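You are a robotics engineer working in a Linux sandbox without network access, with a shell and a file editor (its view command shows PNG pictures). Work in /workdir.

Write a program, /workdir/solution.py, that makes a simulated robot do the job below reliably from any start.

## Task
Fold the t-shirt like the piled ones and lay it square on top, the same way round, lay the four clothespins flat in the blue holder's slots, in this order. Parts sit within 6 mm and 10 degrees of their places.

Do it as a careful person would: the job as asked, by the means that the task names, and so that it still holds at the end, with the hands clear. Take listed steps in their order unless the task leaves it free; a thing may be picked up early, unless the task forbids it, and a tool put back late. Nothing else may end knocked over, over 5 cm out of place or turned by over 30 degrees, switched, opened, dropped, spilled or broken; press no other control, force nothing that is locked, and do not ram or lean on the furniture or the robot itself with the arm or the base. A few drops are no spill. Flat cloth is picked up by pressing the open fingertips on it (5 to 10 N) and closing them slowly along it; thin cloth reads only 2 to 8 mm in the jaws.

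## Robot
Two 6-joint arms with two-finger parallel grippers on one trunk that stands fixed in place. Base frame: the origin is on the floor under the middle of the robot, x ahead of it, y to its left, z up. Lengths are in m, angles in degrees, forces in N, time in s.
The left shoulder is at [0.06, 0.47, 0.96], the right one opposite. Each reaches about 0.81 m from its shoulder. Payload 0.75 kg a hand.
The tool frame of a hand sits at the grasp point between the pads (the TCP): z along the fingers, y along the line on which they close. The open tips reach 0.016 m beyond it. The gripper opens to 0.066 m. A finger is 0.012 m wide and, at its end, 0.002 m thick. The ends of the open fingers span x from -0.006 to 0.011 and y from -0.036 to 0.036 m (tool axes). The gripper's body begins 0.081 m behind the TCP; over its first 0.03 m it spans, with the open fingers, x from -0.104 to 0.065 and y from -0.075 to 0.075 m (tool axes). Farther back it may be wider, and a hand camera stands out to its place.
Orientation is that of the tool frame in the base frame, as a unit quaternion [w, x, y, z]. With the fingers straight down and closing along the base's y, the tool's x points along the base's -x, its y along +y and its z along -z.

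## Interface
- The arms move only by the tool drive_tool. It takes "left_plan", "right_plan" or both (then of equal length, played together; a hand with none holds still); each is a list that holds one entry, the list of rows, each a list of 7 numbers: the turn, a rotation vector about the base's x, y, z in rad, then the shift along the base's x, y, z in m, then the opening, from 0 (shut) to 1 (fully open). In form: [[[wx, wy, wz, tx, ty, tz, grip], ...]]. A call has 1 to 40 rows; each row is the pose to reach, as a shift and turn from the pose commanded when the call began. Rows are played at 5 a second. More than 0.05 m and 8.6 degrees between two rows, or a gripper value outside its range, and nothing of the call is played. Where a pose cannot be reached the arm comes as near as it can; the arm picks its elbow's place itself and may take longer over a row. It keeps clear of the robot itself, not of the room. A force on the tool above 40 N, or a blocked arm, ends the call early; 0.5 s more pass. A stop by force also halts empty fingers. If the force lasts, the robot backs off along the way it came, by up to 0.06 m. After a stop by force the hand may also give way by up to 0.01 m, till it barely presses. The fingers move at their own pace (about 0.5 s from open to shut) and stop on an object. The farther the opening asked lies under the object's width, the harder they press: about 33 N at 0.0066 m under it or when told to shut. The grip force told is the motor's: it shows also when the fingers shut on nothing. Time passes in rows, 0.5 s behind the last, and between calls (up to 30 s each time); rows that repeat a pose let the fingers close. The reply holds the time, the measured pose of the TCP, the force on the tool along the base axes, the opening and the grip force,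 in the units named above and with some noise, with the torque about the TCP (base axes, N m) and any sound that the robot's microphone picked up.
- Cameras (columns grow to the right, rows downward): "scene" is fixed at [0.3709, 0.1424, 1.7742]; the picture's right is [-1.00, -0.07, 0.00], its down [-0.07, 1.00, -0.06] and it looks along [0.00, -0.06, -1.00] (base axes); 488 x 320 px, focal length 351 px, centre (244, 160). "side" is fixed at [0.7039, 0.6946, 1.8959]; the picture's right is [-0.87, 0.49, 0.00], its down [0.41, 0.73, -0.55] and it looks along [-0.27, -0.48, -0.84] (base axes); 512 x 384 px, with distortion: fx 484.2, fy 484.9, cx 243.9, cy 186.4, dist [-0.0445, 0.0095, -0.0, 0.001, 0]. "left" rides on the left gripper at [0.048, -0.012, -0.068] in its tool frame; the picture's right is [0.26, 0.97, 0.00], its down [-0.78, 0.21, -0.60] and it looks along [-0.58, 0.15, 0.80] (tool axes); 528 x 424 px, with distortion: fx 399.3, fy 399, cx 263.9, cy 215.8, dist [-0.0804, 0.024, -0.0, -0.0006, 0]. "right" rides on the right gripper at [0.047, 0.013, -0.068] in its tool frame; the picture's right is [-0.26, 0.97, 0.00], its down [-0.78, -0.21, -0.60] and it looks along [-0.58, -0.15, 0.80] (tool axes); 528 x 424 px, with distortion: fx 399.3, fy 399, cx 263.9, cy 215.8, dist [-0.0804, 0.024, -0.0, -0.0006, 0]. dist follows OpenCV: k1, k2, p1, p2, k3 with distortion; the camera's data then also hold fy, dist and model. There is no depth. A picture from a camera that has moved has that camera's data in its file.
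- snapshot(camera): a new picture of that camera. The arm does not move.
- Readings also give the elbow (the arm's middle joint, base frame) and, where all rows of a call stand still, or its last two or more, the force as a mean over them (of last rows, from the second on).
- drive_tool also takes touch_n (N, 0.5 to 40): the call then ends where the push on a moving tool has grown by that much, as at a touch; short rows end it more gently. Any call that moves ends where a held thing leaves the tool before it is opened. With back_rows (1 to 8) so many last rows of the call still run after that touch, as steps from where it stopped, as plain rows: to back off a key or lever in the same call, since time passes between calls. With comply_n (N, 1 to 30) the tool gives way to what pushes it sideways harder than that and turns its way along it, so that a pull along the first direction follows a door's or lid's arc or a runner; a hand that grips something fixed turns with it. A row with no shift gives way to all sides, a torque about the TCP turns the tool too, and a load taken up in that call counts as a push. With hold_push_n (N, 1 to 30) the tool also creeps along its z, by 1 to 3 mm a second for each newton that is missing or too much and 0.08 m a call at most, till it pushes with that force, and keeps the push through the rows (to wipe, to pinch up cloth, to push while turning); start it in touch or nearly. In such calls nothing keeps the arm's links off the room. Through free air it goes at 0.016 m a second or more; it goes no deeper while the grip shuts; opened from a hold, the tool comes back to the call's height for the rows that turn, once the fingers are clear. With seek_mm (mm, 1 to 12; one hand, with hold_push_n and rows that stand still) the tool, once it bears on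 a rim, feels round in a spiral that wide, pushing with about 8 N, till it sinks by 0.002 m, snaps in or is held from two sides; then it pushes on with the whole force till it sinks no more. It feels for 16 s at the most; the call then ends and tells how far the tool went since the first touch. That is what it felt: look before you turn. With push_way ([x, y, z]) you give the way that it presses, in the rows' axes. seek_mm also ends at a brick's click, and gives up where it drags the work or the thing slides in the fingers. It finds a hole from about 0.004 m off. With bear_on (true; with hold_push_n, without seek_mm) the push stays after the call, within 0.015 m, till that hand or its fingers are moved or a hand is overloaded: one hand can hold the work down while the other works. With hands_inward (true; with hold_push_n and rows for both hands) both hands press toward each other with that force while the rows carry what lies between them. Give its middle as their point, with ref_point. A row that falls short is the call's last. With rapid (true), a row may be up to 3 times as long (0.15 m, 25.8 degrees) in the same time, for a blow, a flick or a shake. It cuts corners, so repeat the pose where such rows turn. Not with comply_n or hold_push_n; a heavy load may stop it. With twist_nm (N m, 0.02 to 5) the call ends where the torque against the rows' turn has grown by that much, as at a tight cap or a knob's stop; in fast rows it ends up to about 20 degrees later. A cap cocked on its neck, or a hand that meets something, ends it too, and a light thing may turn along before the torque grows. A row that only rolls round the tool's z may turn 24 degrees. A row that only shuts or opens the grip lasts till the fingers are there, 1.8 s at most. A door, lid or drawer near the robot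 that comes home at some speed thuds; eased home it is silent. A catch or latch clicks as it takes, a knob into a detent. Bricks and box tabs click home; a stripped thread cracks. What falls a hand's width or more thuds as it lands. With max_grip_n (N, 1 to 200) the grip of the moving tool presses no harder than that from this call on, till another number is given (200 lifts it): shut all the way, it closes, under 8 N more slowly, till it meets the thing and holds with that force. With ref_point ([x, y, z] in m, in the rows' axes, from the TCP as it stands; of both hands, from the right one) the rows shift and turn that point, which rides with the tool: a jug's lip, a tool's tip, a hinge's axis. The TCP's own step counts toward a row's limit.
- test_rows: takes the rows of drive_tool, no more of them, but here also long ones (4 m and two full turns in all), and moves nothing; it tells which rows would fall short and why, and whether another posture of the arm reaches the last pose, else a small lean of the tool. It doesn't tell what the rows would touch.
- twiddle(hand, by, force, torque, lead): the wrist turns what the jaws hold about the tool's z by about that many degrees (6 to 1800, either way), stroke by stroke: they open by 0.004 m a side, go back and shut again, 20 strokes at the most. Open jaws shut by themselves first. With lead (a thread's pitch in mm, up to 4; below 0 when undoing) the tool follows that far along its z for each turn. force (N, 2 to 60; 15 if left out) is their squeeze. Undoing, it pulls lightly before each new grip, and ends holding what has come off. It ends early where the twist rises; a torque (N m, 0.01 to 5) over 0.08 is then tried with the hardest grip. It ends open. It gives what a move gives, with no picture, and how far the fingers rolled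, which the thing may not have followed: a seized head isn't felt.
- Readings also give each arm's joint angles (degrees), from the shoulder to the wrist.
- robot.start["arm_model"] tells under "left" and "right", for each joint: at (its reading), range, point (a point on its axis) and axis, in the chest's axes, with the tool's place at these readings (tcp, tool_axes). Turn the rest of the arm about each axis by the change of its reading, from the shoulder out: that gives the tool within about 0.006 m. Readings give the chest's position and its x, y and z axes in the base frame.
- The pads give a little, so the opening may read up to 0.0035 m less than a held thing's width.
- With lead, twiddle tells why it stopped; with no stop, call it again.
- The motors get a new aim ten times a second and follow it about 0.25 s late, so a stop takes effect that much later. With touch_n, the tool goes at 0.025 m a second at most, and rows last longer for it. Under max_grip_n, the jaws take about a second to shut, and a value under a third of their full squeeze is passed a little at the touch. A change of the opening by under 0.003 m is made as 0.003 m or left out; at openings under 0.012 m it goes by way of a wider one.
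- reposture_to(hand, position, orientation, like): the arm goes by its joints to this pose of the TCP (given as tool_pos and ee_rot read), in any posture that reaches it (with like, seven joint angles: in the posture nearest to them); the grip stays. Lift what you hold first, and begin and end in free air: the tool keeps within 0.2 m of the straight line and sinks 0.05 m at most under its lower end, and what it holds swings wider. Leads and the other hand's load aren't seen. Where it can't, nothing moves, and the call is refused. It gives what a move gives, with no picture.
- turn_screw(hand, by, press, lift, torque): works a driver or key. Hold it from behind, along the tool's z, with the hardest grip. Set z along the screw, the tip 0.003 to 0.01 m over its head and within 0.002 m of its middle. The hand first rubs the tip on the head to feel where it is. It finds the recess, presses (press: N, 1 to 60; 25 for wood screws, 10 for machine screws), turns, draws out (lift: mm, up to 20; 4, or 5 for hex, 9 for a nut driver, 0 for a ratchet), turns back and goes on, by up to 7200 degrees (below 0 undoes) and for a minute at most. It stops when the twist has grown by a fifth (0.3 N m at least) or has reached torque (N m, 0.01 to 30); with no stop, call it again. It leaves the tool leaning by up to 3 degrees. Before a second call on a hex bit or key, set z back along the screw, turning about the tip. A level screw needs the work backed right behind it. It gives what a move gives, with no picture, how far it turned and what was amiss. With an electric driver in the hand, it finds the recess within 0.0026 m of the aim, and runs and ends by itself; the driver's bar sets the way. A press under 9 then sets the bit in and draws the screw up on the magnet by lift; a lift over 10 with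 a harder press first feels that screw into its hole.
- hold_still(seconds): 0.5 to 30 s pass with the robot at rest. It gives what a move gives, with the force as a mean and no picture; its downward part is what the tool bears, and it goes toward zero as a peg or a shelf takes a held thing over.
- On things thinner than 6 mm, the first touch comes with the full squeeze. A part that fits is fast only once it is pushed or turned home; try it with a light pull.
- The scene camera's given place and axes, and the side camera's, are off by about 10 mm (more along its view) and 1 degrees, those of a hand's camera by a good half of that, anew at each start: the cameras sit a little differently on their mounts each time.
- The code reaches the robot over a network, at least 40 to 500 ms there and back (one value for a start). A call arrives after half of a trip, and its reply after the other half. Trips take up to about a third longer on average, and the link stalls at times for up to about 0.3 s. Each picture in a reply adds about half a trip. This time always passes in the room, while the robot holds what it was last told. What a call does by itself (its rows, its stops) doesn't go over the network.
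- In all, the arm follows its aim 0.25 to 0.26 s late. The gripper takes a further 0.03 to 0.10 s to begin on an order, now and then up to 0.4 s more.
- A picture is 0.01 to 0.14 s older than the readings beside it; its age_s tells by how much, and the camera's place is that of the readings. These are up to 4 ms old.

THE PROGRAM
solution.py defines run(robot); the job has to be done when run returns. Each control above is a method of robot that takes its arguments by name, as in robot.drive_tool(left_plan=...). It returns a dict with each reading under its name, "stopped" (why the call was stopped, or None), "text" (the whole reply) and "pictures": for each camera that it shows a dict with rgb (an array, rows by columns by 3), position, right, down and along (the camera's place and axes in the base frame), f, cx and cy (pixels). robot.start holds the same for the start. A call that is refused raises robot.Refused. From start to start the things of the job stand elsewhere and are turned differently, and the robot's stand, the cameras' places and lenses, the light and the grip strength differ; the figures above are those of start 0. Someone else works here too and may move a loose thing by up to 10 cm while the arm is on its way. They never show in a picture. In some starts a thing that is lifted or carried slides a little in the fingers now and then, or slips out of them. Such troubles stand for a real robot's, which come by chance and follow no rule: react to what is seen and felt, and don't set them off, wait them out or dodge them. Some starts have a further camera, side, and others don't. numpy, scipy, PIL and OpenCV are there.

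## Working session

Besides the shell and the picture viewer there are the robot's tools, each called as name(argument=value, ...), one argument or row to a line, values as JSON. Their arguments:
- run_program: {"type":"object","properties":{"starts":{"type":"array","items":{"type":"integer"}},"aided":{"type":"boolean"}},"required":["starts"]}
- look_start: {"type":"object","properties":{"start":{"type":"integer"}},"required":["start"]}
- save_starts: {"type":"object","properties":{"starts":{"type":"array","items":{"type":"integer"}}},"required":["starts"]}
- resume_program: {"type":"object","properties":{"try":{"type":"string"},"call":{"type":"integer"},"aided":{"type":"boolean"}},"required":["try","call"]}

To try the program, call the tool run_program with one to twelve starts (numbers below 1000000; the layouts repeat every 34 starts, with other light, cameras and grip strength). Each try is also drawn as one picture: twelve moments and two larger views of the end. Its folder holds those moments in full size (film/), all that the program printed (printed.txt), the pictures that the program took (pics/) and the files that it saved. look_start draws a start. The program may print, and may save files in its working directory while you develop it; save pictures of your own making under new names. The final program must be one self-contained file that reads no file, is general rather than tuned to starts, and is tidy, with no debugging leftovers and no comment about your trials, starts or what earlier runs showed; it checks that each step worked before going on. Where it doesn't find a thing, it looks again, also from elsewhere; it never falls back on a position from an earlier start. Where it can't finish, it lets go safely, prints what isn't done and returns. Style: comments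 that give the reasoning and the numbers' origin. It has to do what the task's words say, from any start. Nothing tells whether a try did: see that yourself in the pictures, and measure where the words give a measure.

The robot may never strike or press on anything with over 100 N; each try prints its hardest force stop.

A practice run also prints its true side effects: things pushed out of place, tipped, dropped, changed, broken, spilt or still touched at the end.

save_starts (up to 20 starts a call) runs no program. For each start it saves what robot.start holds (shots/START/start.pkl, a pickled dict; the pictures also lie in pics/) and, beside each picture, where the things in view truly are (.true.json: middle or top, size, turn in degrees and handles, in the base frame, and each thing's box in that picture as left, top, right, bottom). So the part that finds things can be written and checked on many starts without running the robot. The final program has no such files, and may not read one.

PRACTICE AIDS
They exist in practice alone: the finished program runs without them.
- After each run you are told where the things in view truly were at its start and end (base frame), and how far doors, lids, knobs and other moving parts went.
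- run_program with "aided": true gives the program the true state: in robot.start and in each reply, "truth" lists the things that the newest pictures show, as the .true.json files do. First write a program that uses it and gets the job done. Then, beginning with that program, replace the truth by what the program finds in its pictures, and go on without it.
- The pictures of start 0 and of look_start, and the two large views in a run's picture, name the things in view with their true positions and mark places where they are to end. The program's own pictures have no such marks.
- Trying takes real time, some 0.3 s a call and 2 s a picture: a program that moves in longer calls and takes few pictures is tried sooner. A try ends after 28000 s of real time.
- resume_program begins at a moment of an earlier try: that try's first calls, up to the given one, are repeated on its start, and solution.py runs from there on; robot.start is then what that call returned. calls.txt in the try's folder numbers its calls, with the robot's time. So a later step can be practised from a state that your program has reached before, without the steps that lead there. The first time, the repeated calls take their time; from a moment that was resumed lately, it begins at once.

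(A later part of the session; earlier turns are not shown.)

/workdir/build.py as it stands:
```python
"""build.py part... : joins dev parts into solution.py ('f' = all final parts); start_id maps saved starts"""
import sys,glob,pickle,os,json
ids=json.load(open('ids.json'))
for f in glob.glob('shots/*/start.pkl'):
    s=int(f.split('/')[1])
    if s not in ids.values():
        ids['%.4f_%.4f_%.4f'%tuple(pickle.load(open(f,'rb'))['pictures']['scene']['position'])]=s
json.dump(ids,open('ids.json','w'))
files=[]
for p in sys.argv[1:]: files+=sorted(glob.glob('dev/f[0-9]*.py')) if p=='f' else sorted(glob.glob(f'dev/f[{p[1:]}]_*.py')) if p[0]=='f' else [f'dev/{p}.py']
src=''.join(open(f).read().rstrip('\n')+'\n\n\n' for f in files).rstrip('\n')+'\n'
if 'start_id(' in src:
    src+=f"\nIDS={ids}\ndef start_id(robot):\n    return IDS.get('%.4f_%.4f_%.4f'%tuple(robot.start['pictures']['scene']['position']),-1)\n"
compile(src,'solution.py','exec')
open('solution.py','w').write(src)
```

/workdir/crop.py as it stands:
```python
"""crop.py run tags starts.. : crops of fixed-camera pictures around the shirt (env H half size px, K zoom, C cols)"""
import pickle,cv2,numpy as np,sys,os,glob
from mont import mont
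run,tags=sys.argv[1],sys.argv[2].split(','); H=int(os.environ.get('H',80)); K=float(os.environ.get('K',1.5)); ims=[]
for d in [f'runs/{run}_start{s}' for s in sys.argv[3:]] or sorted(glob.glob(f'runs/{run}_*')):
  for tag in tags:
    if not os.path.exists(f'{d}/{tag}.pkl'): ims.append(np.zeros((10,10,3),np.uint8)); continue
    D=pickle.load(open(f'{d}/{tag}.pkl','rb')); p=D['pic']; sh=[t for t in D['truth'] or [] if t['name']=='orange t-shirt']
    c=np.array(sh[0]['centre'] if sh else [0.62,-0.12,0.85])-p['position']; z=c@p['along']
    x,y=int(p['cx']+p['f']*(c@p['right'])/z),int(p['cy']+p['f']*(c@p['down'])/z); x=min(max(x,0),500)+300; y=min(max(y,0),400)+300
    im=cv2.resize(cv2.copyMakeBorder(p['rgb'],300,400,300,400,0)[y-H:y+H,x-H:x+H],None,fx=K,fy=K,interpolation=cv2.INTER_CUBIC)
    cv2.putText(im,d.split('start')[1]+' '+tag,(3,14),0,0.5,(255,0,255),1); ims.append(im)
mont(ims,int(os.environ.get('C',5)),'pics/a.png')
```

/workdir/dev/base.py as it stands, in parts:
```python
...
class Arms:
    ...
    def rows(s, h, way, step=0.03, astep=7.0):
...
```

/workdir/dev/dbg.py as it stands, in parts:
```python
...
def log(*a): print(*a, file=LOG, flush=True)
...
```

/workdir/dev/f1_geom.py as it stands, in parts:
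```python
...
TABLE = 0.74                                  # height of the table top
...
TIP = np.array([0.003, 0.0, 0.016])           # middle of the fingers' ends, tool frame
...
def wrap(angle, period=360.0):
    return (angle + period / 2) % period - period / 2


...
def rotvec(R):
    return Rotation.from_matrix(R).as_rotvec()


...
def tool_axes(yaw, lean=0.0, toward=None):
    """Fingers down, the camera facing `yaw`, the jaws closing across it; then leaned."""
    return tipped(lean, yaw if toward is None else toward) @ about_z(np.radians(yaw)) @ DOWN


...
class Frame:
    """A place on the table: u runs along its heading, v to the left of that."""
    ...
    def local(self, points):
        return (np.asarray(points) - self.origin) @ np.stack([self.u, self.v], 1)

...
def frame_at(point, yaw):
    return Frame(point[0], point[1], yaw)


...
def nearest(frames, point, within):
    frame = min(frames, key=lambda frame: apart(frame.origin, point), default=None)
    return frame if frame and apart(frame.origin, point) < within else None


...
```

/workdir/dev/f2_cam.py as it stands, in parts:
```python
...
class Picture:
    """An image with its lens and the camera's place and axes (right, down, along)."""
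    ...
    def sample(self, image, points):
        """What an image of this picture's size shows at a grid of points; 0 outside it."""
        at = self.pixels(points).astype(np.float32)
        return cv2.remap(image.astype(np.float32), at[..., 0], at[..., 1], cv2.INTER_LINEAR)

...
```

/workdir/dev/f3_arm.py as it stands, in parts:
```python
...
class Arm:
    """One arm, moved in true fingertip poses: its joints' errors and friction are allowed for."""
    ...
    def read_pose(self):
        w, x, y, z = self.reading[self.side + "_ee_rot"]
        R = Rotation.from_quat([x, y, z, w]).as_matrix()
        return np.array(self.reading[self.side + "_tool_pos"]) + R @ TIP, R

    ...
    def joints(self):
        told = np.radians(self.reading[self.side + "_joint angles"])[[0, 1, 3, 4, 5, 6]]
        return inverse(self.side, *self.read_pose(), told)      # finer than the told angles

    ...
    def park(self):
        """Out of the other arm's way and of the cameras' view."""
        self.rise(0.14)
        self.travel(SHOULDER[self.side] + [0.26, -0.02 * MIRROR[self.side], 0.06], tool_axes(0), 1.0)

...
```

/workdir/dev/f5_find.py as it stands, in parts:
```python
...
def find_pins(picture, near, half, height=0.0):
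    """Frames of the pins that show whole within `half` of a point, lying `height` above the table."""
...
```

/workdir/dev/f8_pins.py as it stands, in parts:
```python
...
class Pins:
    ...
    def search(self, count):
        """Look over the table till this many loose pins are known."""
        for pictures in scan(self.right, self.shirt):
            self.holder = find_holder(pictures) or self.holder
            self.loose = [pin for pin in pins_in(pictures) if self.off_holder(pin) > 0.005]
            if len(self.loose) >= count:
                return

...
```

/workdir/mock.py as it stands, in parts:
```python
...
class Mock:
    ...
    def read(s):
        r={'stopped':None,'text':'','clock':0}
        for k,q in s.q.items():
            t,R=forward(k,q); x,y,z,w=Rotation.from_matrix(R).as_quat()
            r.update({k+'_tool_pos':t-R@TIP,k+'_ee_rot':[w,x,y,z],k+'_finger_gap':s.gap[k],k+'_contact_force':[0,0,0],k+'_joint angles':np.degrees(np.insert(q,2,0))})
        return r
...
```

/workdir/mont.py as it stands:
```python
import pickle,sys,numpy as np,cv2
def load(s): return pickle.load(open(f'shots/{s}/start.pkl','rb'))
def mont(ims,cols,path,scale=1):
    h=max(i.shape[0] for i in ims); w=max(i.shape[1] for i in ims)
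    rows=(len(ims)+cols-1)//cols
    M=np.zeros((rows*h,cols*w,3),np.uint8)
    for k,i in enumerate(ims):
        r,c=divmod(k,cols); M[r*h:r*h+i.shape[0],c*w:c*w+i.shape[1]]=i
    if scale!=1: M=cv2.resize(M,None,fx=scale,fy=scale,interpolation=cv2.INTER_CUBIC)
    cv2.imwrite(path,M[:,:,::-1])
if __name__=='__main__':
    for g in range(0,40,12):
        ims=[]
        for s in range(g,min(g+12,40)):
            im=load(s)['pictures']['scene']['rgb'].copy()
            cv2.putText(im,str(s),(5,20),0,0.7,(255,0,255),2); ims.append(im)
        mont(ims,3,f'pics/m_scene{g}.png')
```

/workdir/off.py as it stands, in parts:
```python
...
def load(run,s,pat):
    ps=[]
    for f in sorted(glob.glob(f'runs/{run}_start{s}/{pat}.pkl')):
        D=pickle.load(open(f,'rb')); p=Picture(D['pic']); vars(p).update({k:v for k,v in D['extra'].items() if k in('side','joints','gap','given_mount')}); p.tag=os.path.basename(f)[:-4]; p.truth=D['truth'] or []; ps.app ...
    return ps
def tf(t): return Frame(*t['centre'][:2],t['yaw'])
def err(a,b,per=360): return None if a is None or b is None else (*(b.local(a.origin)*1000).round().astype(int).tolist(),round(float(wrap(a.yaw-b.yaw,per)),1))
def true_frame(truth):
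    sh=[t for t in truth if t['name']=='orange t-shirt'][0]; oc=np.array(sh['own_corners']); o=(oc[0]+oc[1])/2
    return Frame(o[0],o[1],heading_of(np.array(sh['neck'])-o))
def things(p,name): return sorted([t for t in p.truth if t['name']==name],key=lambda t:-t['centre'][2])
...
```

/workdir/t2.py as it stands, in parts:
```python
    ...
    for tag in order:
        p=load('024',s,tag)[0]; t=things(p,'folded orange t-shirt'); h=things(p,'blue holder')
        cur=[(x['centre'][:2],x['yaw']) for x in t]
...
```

View /workdir/pics/a.png

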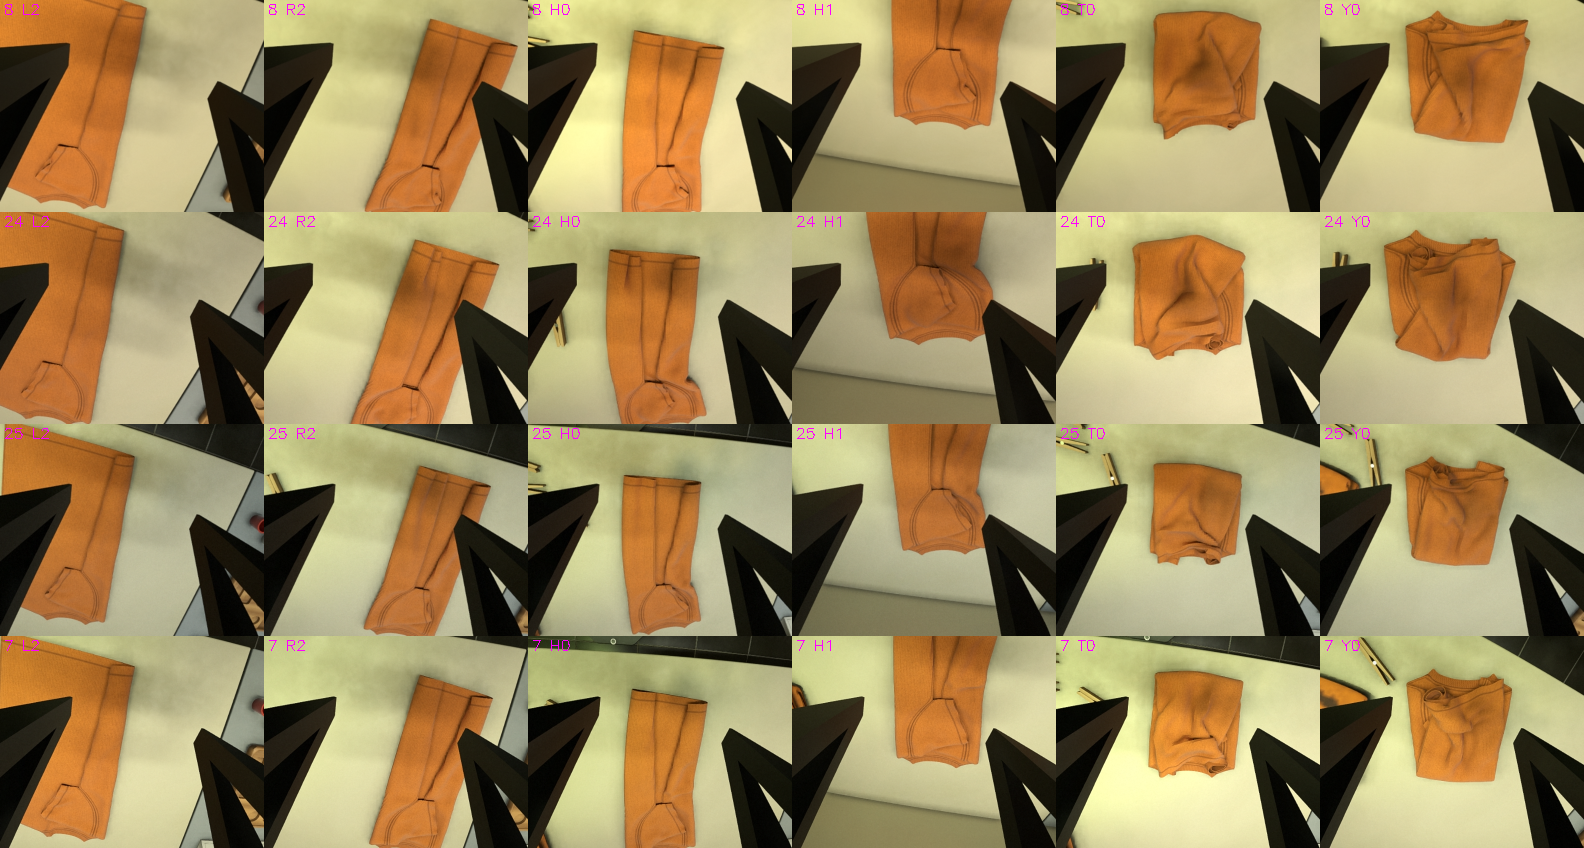

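```bash
cd /workdir; for s in 8 24 25 7 3 19; do echo "-- $s"; sed -n '/== H/,/== M/p' runs/024_start$s/log.txt | grep -E "fit|pinch|down t" | cut -c1-100; done | head -60; H=75 K=1.7 C=6 python3 crop.py 024 top,down,hung,laid 8 24 25 7 3 19
```

```text
-- 8
  fit cloth (15.0, 10.3, np.float64(1.8)) [449. 192.] 0.47 [0.549 0.165] 1.8
  fit cloth (6.4, 12.5, np.float64(-6.4)) [449. 172.] 0.4 [0.331 0.171] -4.6
  fit cloth (-14.1, 1.0, np.float64(2.1)) [449. 188.] 0.43 [0.745 0.173] 3.9
pinch True t=244.0 l tip=[12.2 -1.   8.9] z=[ 0.1  -0.59 -0.8 ] q=[  24.   26.  134.   92.   30. -15
pinch True t=250.7 r tip=[4.5 3.8 7.7] z=[ 0.19  0.57 -0.8 ] q=[ 63.  53.  73.  15.  20. -34.] F=[-1
down t=259.7 l tip=[207.5  63.5  28.2] z=[ 0.04 -0.57 -0.82] q=[  18.   38.   97.   50.   43. -107.]
down t=259.7 r tip=[203.  -63.8  32.2] z=[ 0.28  0.7  -0.66] q=[ 48.  63.  53.  39.  25. -72.] F=[1.
  fit cloth (-4.7, 12.6, np.float64(1.4)) [207. 184.] 0.58 [0.439 0.164] 5.4
  fit cloth (-7.7, -7.8, np.float64(3.0)) [215. 190.] 0.59 [0.437 0.165] 195.0
-- 24
  fit cloth (2.8, 14.8, np.float64(8.5)) [449. 192.] 0.42 [0.537 0.17 ] 8.5
  fit cloth (10.6, 19.7, np.float64(-9.5)) [449. 169.] 0.36 [0.323 0.158] -1.1
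  fit cloth (-20.0, 10.7, np.float64(6.2)) [449. 195.] 0.41 [0.723 0.208] 14.7
pinch True t=212.8 l tip=[18.5 -4.1 11.9] z=[ 0.14 -0.59 -0.79] q=[  28.   26.  136.  107.   28. -16
pinch True t=223.5 r tip=[14.7  9.1  6.7] z=[ 0.15  0.59 -0.79] q=[ 59.  52.  74.  31.  22. -54.] F=
down t=232.0 l tip=[208.2  59.4  29.2] z=[ 0.14 -0.56 -0.82] q=[  21.   34.  106.   62.   32. -108.]
down t=232.0 r tip=[203.1 -57.7  28.9] z=[ 0.29  0.7  -0.65] q=[ 45.  63.  52.  48.  26. -89.] F=[0.
  fit cloth (5.5, 15.5, np.float64(2.5)) [210. 190.] 0.54 [0.439 0.15 ] 17.2
  fit cloth (-4.0, -12.6, np.float64(4.8)) [218. 194.] 0.47 [0.433 0.169] 196.8
-- 25
  fit cloth (-5.9, 14.8, np.float64(8.1)) [449. 192.] 0.6 [0.529 0.17 ] 8.1
  fit cloth (27.0, 15.8, np.float64(-8.6)) [449. 171.] 0.37 [0.331 0.158] -0.6
  fit cloth (-1.3, -0.9, np.float64(2.4)) [449. 184.] 0.5 [0.735 0.198] 10.5
pinch True t=311.9 l tip=[ 8.3 -2.4 10.1] z=[ 0.13 -0.58 -0.8 ] q=[  26.   25.  135.  103.   29. -15
pinch True t=318.2 r tip=[7.5 7.8 7.6] z=[ 0.15  0.59 -0.79] q=[ 61.  51.  77.  31.  18. -51.] F=[-3
down t=326.9 l tip=[208.4  61.4  28.2] z=[ 0.1  -0.57 -0.82] q=[  18.   36.  102.   59.   38. -105.]
down t=326.9 r tip=[200.3 -59.8  31.7] z=[ 0.22  0.7  -0.68] q=[ 46.  62.  53.  45.  27. -81.] F=[1.
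  fit cloth (11.1, 8.8, np.float64(-2.0)) [215. 182.] 0.5 [0.449 0.154] 8.5
  fit cloth (-5.0, -1.5, np.float64(8.0)) [219. 184.] 0.63 [0.436 0.158] 200.0
-- 7
  fit cloth (17.8, 9.6, np.float64(3.3)) [449. 192.] 0.29 [0.585 0.165] 3.3
  fit cloth (7.9, 17.0, np.float64(-7.9)) [449. 167.] 0.37 [0.368 0.169] -4.6
  fit cloth (-14.3, -1.4, np.float64(0.5)) [449. 183.] 0.44 [0.78  0.174] 3.8
pinch True t=239.4 l tip=[18.  -2.7  9.6] z=[ 0.11 -0.59 -0.8 ] q=[  20.   29.  126.   85.   29. -14
pinch True t=245.9 r tip=[12.1  5.9  6.3] z=[ 0.2   0.57 -0.8 ] q=[ 58.  57.  64.  20.  26. -42.] F=
down t=254.7 l tip=[204.5  59.2  27.7] z=[ 0.03 -0.58 -0.82] q=[  17.   37.   99.   55.   41. -105.]
down t=254.7 r tip=[203.4 -61.4  31.9] z=[ 0.28  0.69 -0.66] q=[ 47.  62.  53.  43.  26. -75.] F=[ 0
  fit cloth (3.1, 5.9, np.float64(-2.6)) [215. 178.] 0.64 [0.443 0.158] 1.2
  fit cloth (-1.7, -3.6, np.float64(9.1)) [222. 180.] 0.64 [0.465 0.159] 201.1
-- 3
  fit cloth (-7.7, 9.0, np.float64(5.2)) [449. 192.] 0.5 [0.527 0.164] 5.2
  fit cloth (27.2, 20.0, np.float64(-9.4)) [449. 163.] 0.35 [0.328 0.166] -4.2
  fit cloth (-0.9, -0.4, np.float64(1.9)) [449. 185.] 0.47 [0.735 0.182] 7.1
pinch True t=232.7 l tip=[18.8 -2.8 10.1] z=[ 0.1  -0.59 -0.8 ] q=[  23.   27.  132.   95.   32. -15
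pinch True t=239.2 r tip=[9.2 7.7 8.5] z=[ 0.19  0.58 -0.79] q=[ 62.  51.  75.  21.  16. -34.] F=[-2
down t=248.1 l tip=[209.4  56.1  26.5] z=[ 0.06 -0.57 -0.82] q=[  17.   38.   97.   56.   43. -103.]
down t=248.1 r tip=[202.6 -58.   30.5] z=[ 0.22  0.69 -0.69] q=[ 46.  62.  51.  44.  27. -72.] F=[1.
  fit cloth (-2.4, 12.3, np.float64(1.4)) [214. 178.] 0.54 [0.437 0.158] 8.6
  fit cloth (-18.3, -9.9, np.float64(-18.9)) [224. 178.] 0.56 [0.447 0.169] 173.1
  fit cloth (-4.0, -1.1, np.float64(-2.6)) [223. 181.] 0.53 [0.435 0.157] 189.4
-- 19
  fit cloth (11.7, 25.2, np.float64(8.5)) [449. 192.] 0.4 [0.597 0.18 ] 8.5
  fit cloth (11.1, 15.7, np.float64(-10.6)) [449. 171.] 0.38 [0.384 0.164] -2.0
  fit cloth (-21.9, 7.8, np.float64(7.0)) [449. 185.] 0.36 [0.781 0.216] 15.5
pinch True t=225.4 l tip=[14.4 -1.7  9.1] z=[ 0.12 -0.58 -0.81] q=[  23.   30.  123.   79.   30. -13
pinch True t=230.5 r tip=[3.3 7.7 7. ] z=[ 0.17  0.58 -0.79] q=[ 59.  57.  65.  21.  23. -49.] F=[-3
down t=238.5 l tip=[208.9  63.3  30. ] z=[ 0.16 -0.56 -0.82] q=[ 23.  36. 102.  56.  33. -98.] F=[-3
down t=238.5 r tip=[204.  -60.4  28.9] z=[ 0.23  0.69 -0.69] q=[ 46.  63.  51.  39.  27. -85.] F=[0.
  fit cloth (-7.0, 19.0, np.float64(-0.0)) [215. 178.] 0.57 [0.437 0.14 ] 15.5
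```

View /workdir/pics/a.png

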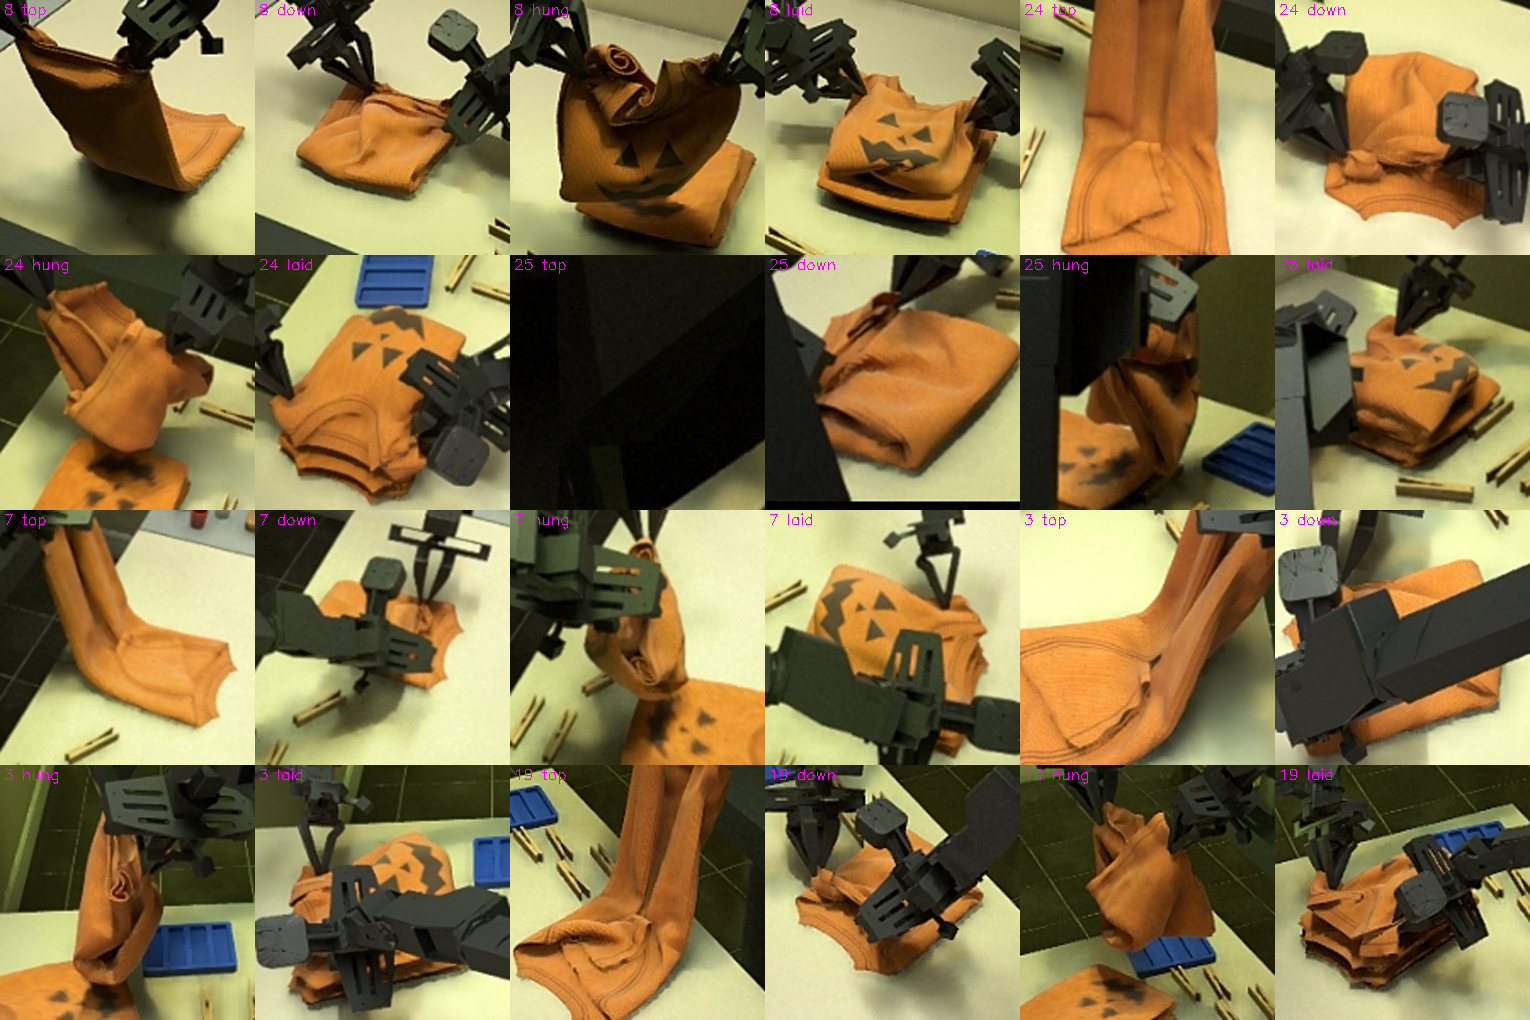

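```bash
cd /workdir; cat > rect.py <<'E'
"""rect.py run tag[,tag] [starts]: pictures rectified round the true shirt (or picture middle), 2 cm grid ticks; env Z, H(half), RES, C, YAW"""
exec(open('off.py').read())
run,tags=sys.argv[1],sys.argv[2].split(',')
dirs=[f'runs/{run}_start{s}' for s in sys.argv[3:]] or sorted(glob.glob(f'runs/{run}_*'))
E=lambda k,d: float(os.environ.get(k,d)); res,H,Z=E('RES',0.001),E('H',0.15),E('Z',0.015); W=E('W',H); ims=[]
for d in dirs:
  for tag in tags:
    if not os.path.exists(f'{d}/{tag}.pkl'): ims.append(np.zeros((10,10,3),np.uint8)); continue
    D=pickle.load(open(f'{d}/{tag}.pkl','rb')); p=Picture(D['pic']); p.truth=D['truth'] or []
    sh=things(p,'orange t-shirt'); pl=things(p,'folded orange t-shirt')
    F=frame_at(sh[0]['centre'] if sh else D['at'],E('YAW',0))
    if os.environ.get('PILE') and pl: F=Frame(*pl[0]['centre'][:2],wrap(pl[0]['yaw']+90))
    u=np.arange(H,-H,-res); v=np.arange(W,-W,-res); im=p.sample(p.rgb,F(u[:,None,None],v[:,None],Z)).clip(0,255).astype(np.uint8)
    px=lambda q:(int((W-q[1])/res),int((H-q[0])/res))
    for a in np.arange(-.3,.301,.05):
      for b in np.arange(-.3,.301,.05): cv2.circle(im,px((a,b)),1,(255,255,255),-1)
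    if os.environ.get('PILE'): cv2.rectangle(im,px((.1145,.0945)),px((-.1145,-.0945)),(0,255,255),1)
    if sh:
      for q,c in zip(sh[0]['own_corners'][:2]+[sh[0]['neck']],[(255,0,0),(0,0,255),(0,255,0)]): cv2.circle(im,px(F.local(np.array(q))),3,c,1)
    cv2.putText(im,d.split('start')[1]+' '+tag+(f" {round((sh[0]['top_z']-TABLE)*1000)}" if sh else ''),(3,14),0,0.5,(255,0,255),1); ims.append(im)
mont(ims,int(E('C',6)),'pics/a.png')
E
H=0.135 W=0.125 python3 rect.py 024 T0
```

```text
(no output)
```

View /workdir/pics/a.png

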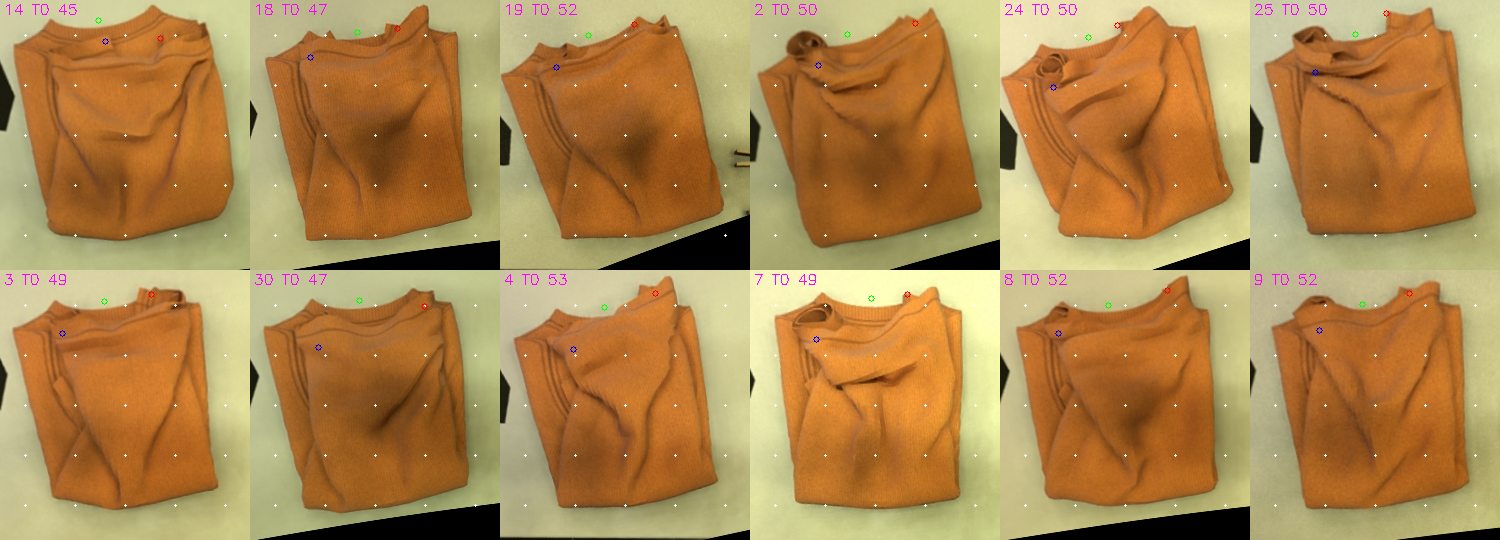

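```bash
cd /workdir; python3 - <<'E'
import pickle
S=pickle.load(open('shots/0/start.pkl','rb'))
for j in S['arm_model']['left']['joints'] if isinstance(S['arm_model']['left'],dict) and 'joints' in S['arm_model']['left'] else S['arm_model']['left'].items(): print(j)
E
cat > dev/z2.py <<'E'
import re
@guarded
def run(robot):
    rd = dict(robot.start); L, R = Arm(robot, 'left', rd), Arm(robot, 'right', rd); out = []
    L.park(); R.park(); first = True
    for arm, ys in ((R, (-0.47, -0.3, -0.22, -0.16, -0.1, -0.03, 0.05)), (L, (0.1, 0.2, 0.3, 0.4, 0.5))):
        for y in ys:
            for yaw in (0, 45, 90, 135, -45, -90):
                for lean, toward in ((0, 0), (20, 180), (35, 90 if arm is R else -90)):
                    Rt = tool_axes(yaw, lean, toward); tip0, R0 = arm.read_pose(); rows = []; xs = np.arange(0.36, 0.15, -0.01)
                    for x in xs:
                        tip = np.array([x, y, TABLE + 0.008]); rows.append([*rotvec(Rt @ R0.T), *(tip - Rt @ TIP - tip0 + R0 @ TIP), 1.0])
                    try: r = robot.test_rows(**{arm.side + '_plan': [np.array(rows).tolist()]})
                    except robot.Refused as e: log('refused', e); continue
                    if first: log(r.keys()); first = False
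                    out.append((arm.side, y, yaw, lean, toward, xs, r['text']))
        arm.park()
    pickle.dump(out, open('trunk.pkl', 'wb'))
E
python3 build.py f dbg vars z2
```

```text
('at', [50.62, 10.42, 0.0, 77.58, 0.02, 93.25, 50.48])
('range', [[-175.0, 175.0], [-104.0, 70.0], [0.0, 0.0], [2.0, 178.0], [-175.0, 175.0], [-105.0, 126.0], [-175.0, 175.0]])
('point', [[0.06, 0.47, -0.048], [0.06, 0.47, 0.0], [0.06, 0.47, 0.0], [0.1316, 0.3828, 0.2843], [0.2584, 0.2283, 0.2913], [0.3218, 0.151, 0.2947], [0.3203, 0.1528, 0.19]])
('axis', [[0.0, 0.0, -1.0], [0.773, 0.6344, 0.0], [0.0, 0.0, 0.0], [0.773, 0.6344, 0.0], [-0.634, 0.7725, -0.0349], [0.773, 0.6344, -0.0004], [0.0142, -0.0166, 0.9998]])
('slides', [False, False, False, False, False, False, False])
('tcp', [0.3191, 0.1543, 0.095])
('tool_axes', [[-0.9999, 0.0016, 0.0134], [0.0018, 0.9999, 0.0166], [-0.0134, 0.0166, -0.9998]])
```

run_program(
  starts=[9],
  aided=true,
)

```text
start 9: the program ran to its end; ended at 76 s after 220 calls; force stops 0; side effects: none; picture: runs/026_start9/film.png
truly, at the start (base frame, m): orange t-shirt middle [0.452, 0.281, 0.742], its own corners (two of the hem, then the upper outer ends) [[0.214, 0.124, 0.742], [0.228, 0.457, 0.742], [0.577, 0.528, 0.743], [0.556, 0.024, 0.743]], the middle of its top edge [0.655, 0.273, 0.742], 100% lying open; blue holder middle [0.286, -0.257, 0.746], turned -179.0 degrees; clothespin middle [0.271, 0.03, 0.748], turned 84.0 degrees; clothespin middle [0.253, -0.106, 0.748], turned -101.0 degrees; clothespin middle [0.33, -0.106, 0.748], turned 127.0 degrees; clothespin middle [0.439, 0.002, 0.748], turned 161.0 degrees; folded orange t-shirt middle [0.508, -0.198, 0.771], turned -87.0 degrees; folded orange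 t-shirt middle [0.519, -0.192, 0.75], turned -89.0 degrees
truly, at the end (base frame, m): orange t-shirt middle [0.452, 0.281, 0.742], its own corners (two of the hem, then the upper outer ends) [[0.214, 0.124, 0.742], [0.228, 0.457, 0.742], [0.577, 0.528, 0.743], [0.556, 0.024, 0.743]], the middle of its top edge [0.655, 0.273, 0.742], 100% lying open; blue holder middle [0.286, -0.257, 0.746], turned -179.0 degrees; clothespin middle [0.271, 0.03, 0.748], turned 84.0 degrees; clothespin middle [0.253, -0.106, 0.748], turned -101.0 degrees; clothespin middle [0.33, -0.106, 0.748], turned 127.0 degrees; clothespin middle [0.439, 0.002, 0.748], turned 161.0 degrees; folded orange t-shirt middle [0.508, -0.198, 0.771], turned -87.0 degrees
```

```bash
cd /workdir; head -c 600 runs/026_start9/log.txt; python3 - <<'E'
import pickle,re
O=pickle.load(open('runs/026_start9/trunk.pkl','rb'))
print(len(O)); print(O[3*18][-1][:900]); print(O[-1][-1][:600])
E
```

```text
dict_keys(['stopped', 'text', 'right hand would fall short', 'truth', 'pictures'])
216
right hand would fall short: row 17, 18, 19, 20, 21 (row 17: the arm would meet the robot's body; short by 0.006 m and 0.0 degrees; no clear posture reaches the last pose from here)
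left hand would fall short: row 13, 14, 15, 16, 17, 18, 19, 20, 21 (row 13: the arm would meet the robot's body; short by 0.013 m and 0.0 degrees; no clear posture reaches the last pose from here)
```

```bash
cd /workdir; python3 - <<'E'
import pickle,re,collections
O=pickle.load(open('runs/026_start9/trunk.pkl','rb'))
T=collections.defaultdict(list)
for side,y,yaw,lean,toward,xs,t in O:
    m=re.search(r'short: row (\d+)',t); why='' if not m else 'b' if 'body' in t else '?'
    if why=='?': q=t
    T[side,lean,y].append(f"{round(xs[int(m.group(1))-1]*100) if m else 0:3d}{why:1s}")
print('yaw 0 45 90 135 -45 -90: first x (cm) that fails')
for k in sorted(T): print(k,*T[k])
print(q[:400])
E
```

```text
yaw 0 45 90 135 -45 -90: first x (cm) that fails
('left', 0, 0.1)  20b  23b  23b  36?  23b  23b
('left', 0, 0.2)  20b  23b  23b  34?  23b  23b
('left', 0, 0.3)  20b  23b  23b  23b  23b  23b
('left', 0, 0.4)  20b  23b  23b  25b  23b  23b
('left', 0, 0.5)  23b  23b  24b  23b  23b  24b
('left', 20, 0.1)  17b  20b  21b  27?  20b  21b
('left', 20, 0.2)  17b  20b  21b  21b  20b  21b
('left', 20, 0.3)  17b  20b  21b  21b  20b  21b
('left', 20, 0.4)  17b  20b  21b  21b  20b  21b
('left', 20, 0.5)  19b  20b  21b  21b  20b  21b
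('left', 35, 0.1)  23b  23b  24b  26b  23b  24b
('left', 35, 0.2)  23b  23b  24b  26b  23b  24b
('left', 35, 0.3)  23b  23b  24b  26b  23b  24b
('left', 35, 0.4)  23b  23b  24b  26b  23b  24b
('left', 35, 0.5)  23b  23b  24b  23b  23b  24b
('right', 0, -0.47)  23b  23b  24b  24b  23b  24b
('right', 0, -0.3)  20b  23b  23b  23b  23b  23b
('right', 0, -0.22)  20b  23b  23b  23b  23b  23b
('right', 0, -0.16)  20b  23b  23b  23b  23b  23b
('right', 0, -0.1)  20b  23b  23b  23b  23b  23b
('right', 0, -0.03)  20b  23b  23b  23b  23b  23b
('right', 0, 0.05)  20b  23b  23b  23b  23b  23b
('right', 20, -0.47)  19b  21b  21b  21b  21b  21b
('right', 20, -0.3)  18b  21b  21b  21b  21b  21b
('right', 20, -0.22)  18b  21b  21b  21b  21b  21b
('right', 20, -0.16)  18b  21b  21b  21b  21b  21b
('right', 20, -0.1)  18b  21b  21b  21b  21b  21b
('right', 20, -0.03)  18b  21b  21b  21b  21b  21b
('right', 20, 0.05)  36?  36?  36?  36?  36?  36?
('right', 35, -0.47)  23b  23b  25b  36?  24b  25b
('right', 35, -0.3)  23b  23b  25b  36?  24b  25b
('right', 35, -0.22)  23b  23b  25b  35?  24b  25b
('right', 35, -0.16)  23b  23b  25b  30?  24b  25b
('right', 35, -0.1)  23b  23b  25b  24?  24b  25b
('right', 35, -0.03)  23b  23b  25b  24b  24b  25b
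('right', 35, 0.05)  23b  23b  25b  24b  24b  25b
left hand would fall short: row 3, 4, 5, 6, 7, 8, 9, 10, 11, 12, 13, 14, 15, 16, 17, 18, 19, 20, 21 (row 3: joint 6 at its end (1 is at the shoulder); short by 0.011 m and 1.0 degrees; no clear posture reaches the last pose from here)
```

```bash
cd /workdir; python3 - <<'E'
exec(open('/workdir/off.py').read())
ps=sorted(load('025',9,'P*'),key=lambda p:int(p.tag[1:]))[:4]
for p in ps: print(p.tag,[(round(t['centre'][0],3),round(t['centre'][1],3),t['yaw']) for t in things(p,'clothespin')])
mont([p.rgb for p in ps[1:4]],3,'pics/a.png',0.7)
J=pickle.load(open('runs/025_start9/joints.pkl','rb'))
k=[i for i,j in enumerate(J) if np.linalg.norm(j['miss'])>0.012]
for j in J[k[0]-5:k[0]+3]: print(j['side'],np.degrees(j['q']).round(),(j['d']*1000).round(),(j['miss']*1000).round(),j['F'],j['ok'])
E
```

```text
P0 [(0.27, -0.031, 0.0), (0.253, -0.106, -101.0), (0.296, -0.102, 90.0), (0.439, 0.002, 161.0)]
P1 [(0.27, -0.031, 0.0), (0.253, -0.106, -101.0), (0.296, -0.102, 90.0), (0.439, 0.002, 161.0)]
P2 [(0.27, -0.031, 0.0), (0.221, -0.164, -111.0), (0.296, -0.102, 90.0), (0.439, 0.002, 161.0)]
P3 [(0.27, -0.031, 0.0), (0.221, -0.164, -111.0), (0.296, -0.102, 90.0), (0.439, 0.002, 161.0)]
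right [ 59.  31.  82. -11.  44.  26.] [ 146.  -57. -133.] [ 3. -5. -1.] [ 2.7  5.4 -0.6] True
right [ 58.  29.  52.   5.  88. -22.] [-51. -11. 151.] [-0.  4.  3.] [-1.7  0.1 -1.8] True
right [ 67.  43.  48.   2.  81. -64.] [ -42.   72. -113.] [-2.  0. -1.] [-2.2 -4.1  0.1] True
right [77. 54. 44. -2. 80. 28.] [-90.  37. -80.] [ 0. -3. -0.] [-1.3 -8.5 -0.3] True
right [78. 51. 41. -2. 84. 28.] [ 0.  0. 46.] [-0.  1. -3.] [ 2.4  7.1 -0.1] True
right [ -5. -18. 111.   1.  87.  -5.] [ 129. -588.  143.] [ 1.  3. 14.] [ 2.6 -0.5  1.5] True
left [ 36.   4.  85.   4. 101.  21.] [   9. -228.   29.] [-1. -2. -4.] [-3.4  3.6 -2.5] True
left [  5.   2. 110.   2.  69. -55.] [  76.  178. -122.] [1. 1. 2.] [ 4.1 -0.7 -0.3] True
```

View /workdir/pics/a.png

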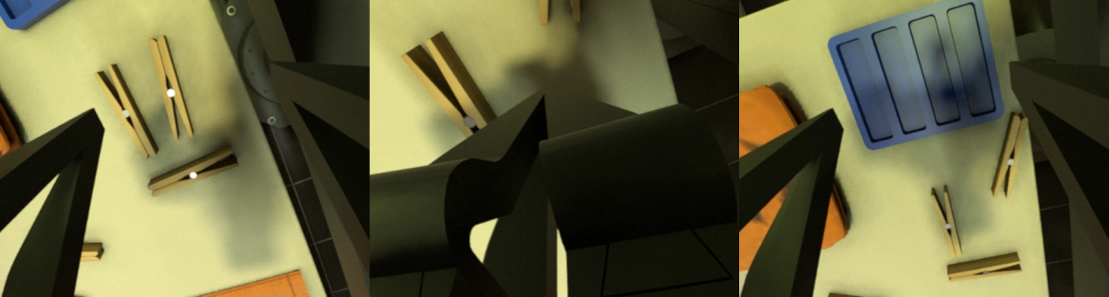

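```bash
cd /workdir; python3 - <<'E'
exec(open('/workdir/off.py').read())
J=pickle.load(open('runs/025_start9/joints.pkl','rb'))
k=[i for i,j in enumerate(J) if np.linalg.norm(j['miss'])>0.019][0]
for j in J[k-17:k-6]: print(j['side'],np.degrees(j['q']).round(),(j['d']*1000).round(),(j['miss']*1000).round(),j['F'],j['ok'])
E
```

```text
right [ 58.  35.  99.  -1.  45. -32.] [-0. -2. -4.] [ 0. -1. -1.] [ 0.8 -1.   1.2] True
right [ 58.  29.  97.  -1.  53. -32.] [ 0.  0. 50.] [ 0. -1. -2.] [-1.  -0.2 -2.7] True
right [ 58.  24.  94.  -1.  63. -32.] [ 0.  0. 62.] [ 1.  1. -1.] [-0.9 -1.1 -2.3] True
right [ 64.  27.  84.  -8.  81. -25.] [-21.  -8.  23.] [0. 1. 3.] [-1.8 -4.1  0.5] True
right [ 52.   3. 118. -10.  70. -35.] [  -8. -158.    3.] [2. 2. 5.] [ 2.2  3.2 -0.2] True
right [ 68.  26.  88.  -4.  81. -11.] [-38. 157. -11.] [-3. -2. -5.] [-1.8 -3.9 -0.7] True
right [ 62.  25. 104.  -1.  49. -17.] [ 26.   5. -79.] [ 2. -1.  1.] [0.3 0.5 1.3] True
right [ 63.  28. 105.  -1.  46. -17.] [ -2.   1. -23.] [-1. -1.  0.] [0.6 0.9 0.7] True
right [ 63.  30. 105.  -1.  44. -17.] [  1.   1. -14.] [ 1. -0. -0.] [-2.4 -3.4  1.3] True
right [ 63.  31. 105.  -1.  43. -16.] [-1.  0. -9.] [2. 3. 4.] [ 0.3  0.9 10. ] True
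right [ 63.  31. 105.  -1.  42. -17.] [-2. -3. -9.] [2. 6. 8.] [ 2.6  1.5 12.9] True
```

```bash
cd /workdir; python3 - <<'E'
exec(open('/workdir/off.py').read())
for tag in ('P1','P2'):
    p=load('025',9,tag)[0]; p.hidden=pickle.load(open(f'runs/025_start9/{tag}.pkl','rb'))['extra']['hidden']
    T=[tf(t) for t in things(p,'clothespin')]
    for g in find_pins(p,np.array([0.254,-0.104,TABLE]),0.08): print(tag,g.origin[:2].round(3).tolist(),err(g,nearest(T,g.origin,1),180))
E
grep -n -B1 -A12 '"t\b' runs/025_start9/calls.txt | head -3; sed -n '95,112p' runs/025_start9/calls.txt | cut -c1-200
```

```text
P1 [0.296, -0.103] (-1, 0, -0.5)
P1 [0.254, -0.106] (0, 1, 0.4)
P1 [0.27, -0.032] (0, -1, 0.6)
95 162.4 s snapshot
96 164.0 s drive_tool
97 165.4 s drive_tool
98 167.5 s drive_tool
99 167.8 s snapshot
100 170.6 s drive_tool
101 170.9 s snapshot
102 172.9 s drive_tool
103 173.9 s drive_tool
104 174.9 s drive_tool
105 175.9 s drive_tool
106 177.0 s drive_tool
107 179.2 s drive_tool
108 180.2 s drive_tool
109 180.5 s snapshot
110 182.1 s drive_tool
111 183.3 s drive_tool
112 185.3 s drive_tool
```

```bash
cd /workdir; cat > moves.py <<'E'
"""moves.py run.. : jumps of holder / pile / pins between successive saved pictures"""
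import sys,glob,pickle,os,re,numpy as np
for run in sys.argv[1:]:
  for d in sorted(glob.glob(f'runs/{run}_*')):
    tags=re.findall(r'  pic (\S+)',open(d+'/log.txt').read()); last={}; out=[]; known=[]
    for t in tags:
        if not os.path.exists(f'{d}/{t}.pkl'): continue
        T=pickle.load(open(f'{d}/{t}.pkl','rb'))['truth'] or []
        for x in T:
            if 'centre' not in x: continue
            c=np.array(x['centre']); n=x['name'][:6]+('U' if x['name'].startswith('folded') and c[2]>.76 else '')
            if n in('blue h','foldedU','folded'):
                if n in last and np.linalg.norm(c-last[n])>.006 and t[0] not in 'MEB': out.append(f"{t}:{n}{((c-last[n])[:2]*1000).round().astype(int).tolist()}")
                last[n]=c
            if n=='clothe' and abs(c[2]-.748)<.002:
                if not any(np.linalg.norm(c-k)<.008 for k in known):
                    known.append(c)
                    if len(known)>4: out.append(f"{t}:pin{c[:2].round(2).tolist()}")
    L=open(d+'/log.txt').read(); k=L.split('== K')[1].split('==')[0] if '== K' in L else ''
    print(d[5:],'parked',k.count('pick'),'failed',len(re.findall(r'pick .*None',L)),*out)
E
python3 moves.py 024 025
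```

```text
024_start14 parked 2 failed 0 K1:pin[0.35, -0.17] K4:pin[0.5, -0.31]
024_start18 parked 2 failed 0 K1:pin[0.29, -0.07] K6:pin[0.45, -0.24]
024_start19 parked 2 failed 0 K1:pin[0.41, -0.02] K3:pin[0.44, -0.14]
024_start2 parked 2 failed 0 K1:pin[0.34, -0.02] K3:pin[0.55, -0.28] K3:foldedU[12, -9] K3:folded[7, 1]
024_start24 parked 2 failed 0 K1:pin[0.27, -0.14] K3:pin[0.45, -0.01]
024_start25 parked 8 failed 8 M2:pin[0.43, -0.17]
024_start3 parked 1 failed 0 K1:pin[0.36, -0.15]
024_start30 parked 2 failed 1 K1:pin[0.35, -0.14] K5:pin[0.33, -0.12]
024_start4 parked 3 failed 0 K1:pin[0.48, -0.36] K1:folded[6, 0] K3:pin[0.32, -0.2] K5:pin[0.33, -0.16]
024_start7 parked 1 failed 0 K1:pin[0.39, -0.14]
024_start8 parked 1 failed 0 K1:pin[0.33, -0.21]
024_start9 parked 3 failed 1 K1:pin[0.26, -0.03] K5:pin[0.3, -0.09]
025_start18 parked 2 failed 0 K3:pin[0.28, -0.05] K7:pin[0.27, -0.09]
025_start24 parked 2 failed 0 K3:pin[0.27, -0.15] K7:pin[0.46, -0.01]
025_start25 parked 2 failed 0 K3:pin[0.31, -0.2] K7:pin[0.44, -0.36]
025_start4 parked 3 failed 0 K3:pin[0.52, -0.35] K7:pin[0.33, -0.2] K11:pin[0.33, -0.17]
025_start41 parked 1 failed 0 K3:pin[0.39, -0.14]
025_start47 parked 2 failed 2 K3:pin[0.28, -0.03] K7:pin[0.52, -0.24] P6:pin[0.61, -0.23]
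025_start49 parked 2 failed 0 K3:pin[0.35, -0.08] K7:pin[0.56, -0.23]
025_start55 parked 3 failed 0 K3:pin[0.38, -0.06] K7:pin[0.35, -0.05] K11:pin[0.42, -0.06]
025_start56 parked 5 failed 2 K1:pin[0.49, -0.06] K6:pin[0.37, -0.08] K10:pin[0.33, -0.12] K14:pin[0.41, -0.08]
025_start57 parked 2 failed 0 K3:pin[0.35, -0.15] K7:pin[0.42, -0.03]
025_start8 parked 1 failed 0 K3:pin[0.33, -0.21]
025_start9 parked 2 failed 16 K3:pin[0.27, -0.03] K7:pin[0.3, -0.1] P2:pin[0.22, -0.16]
```

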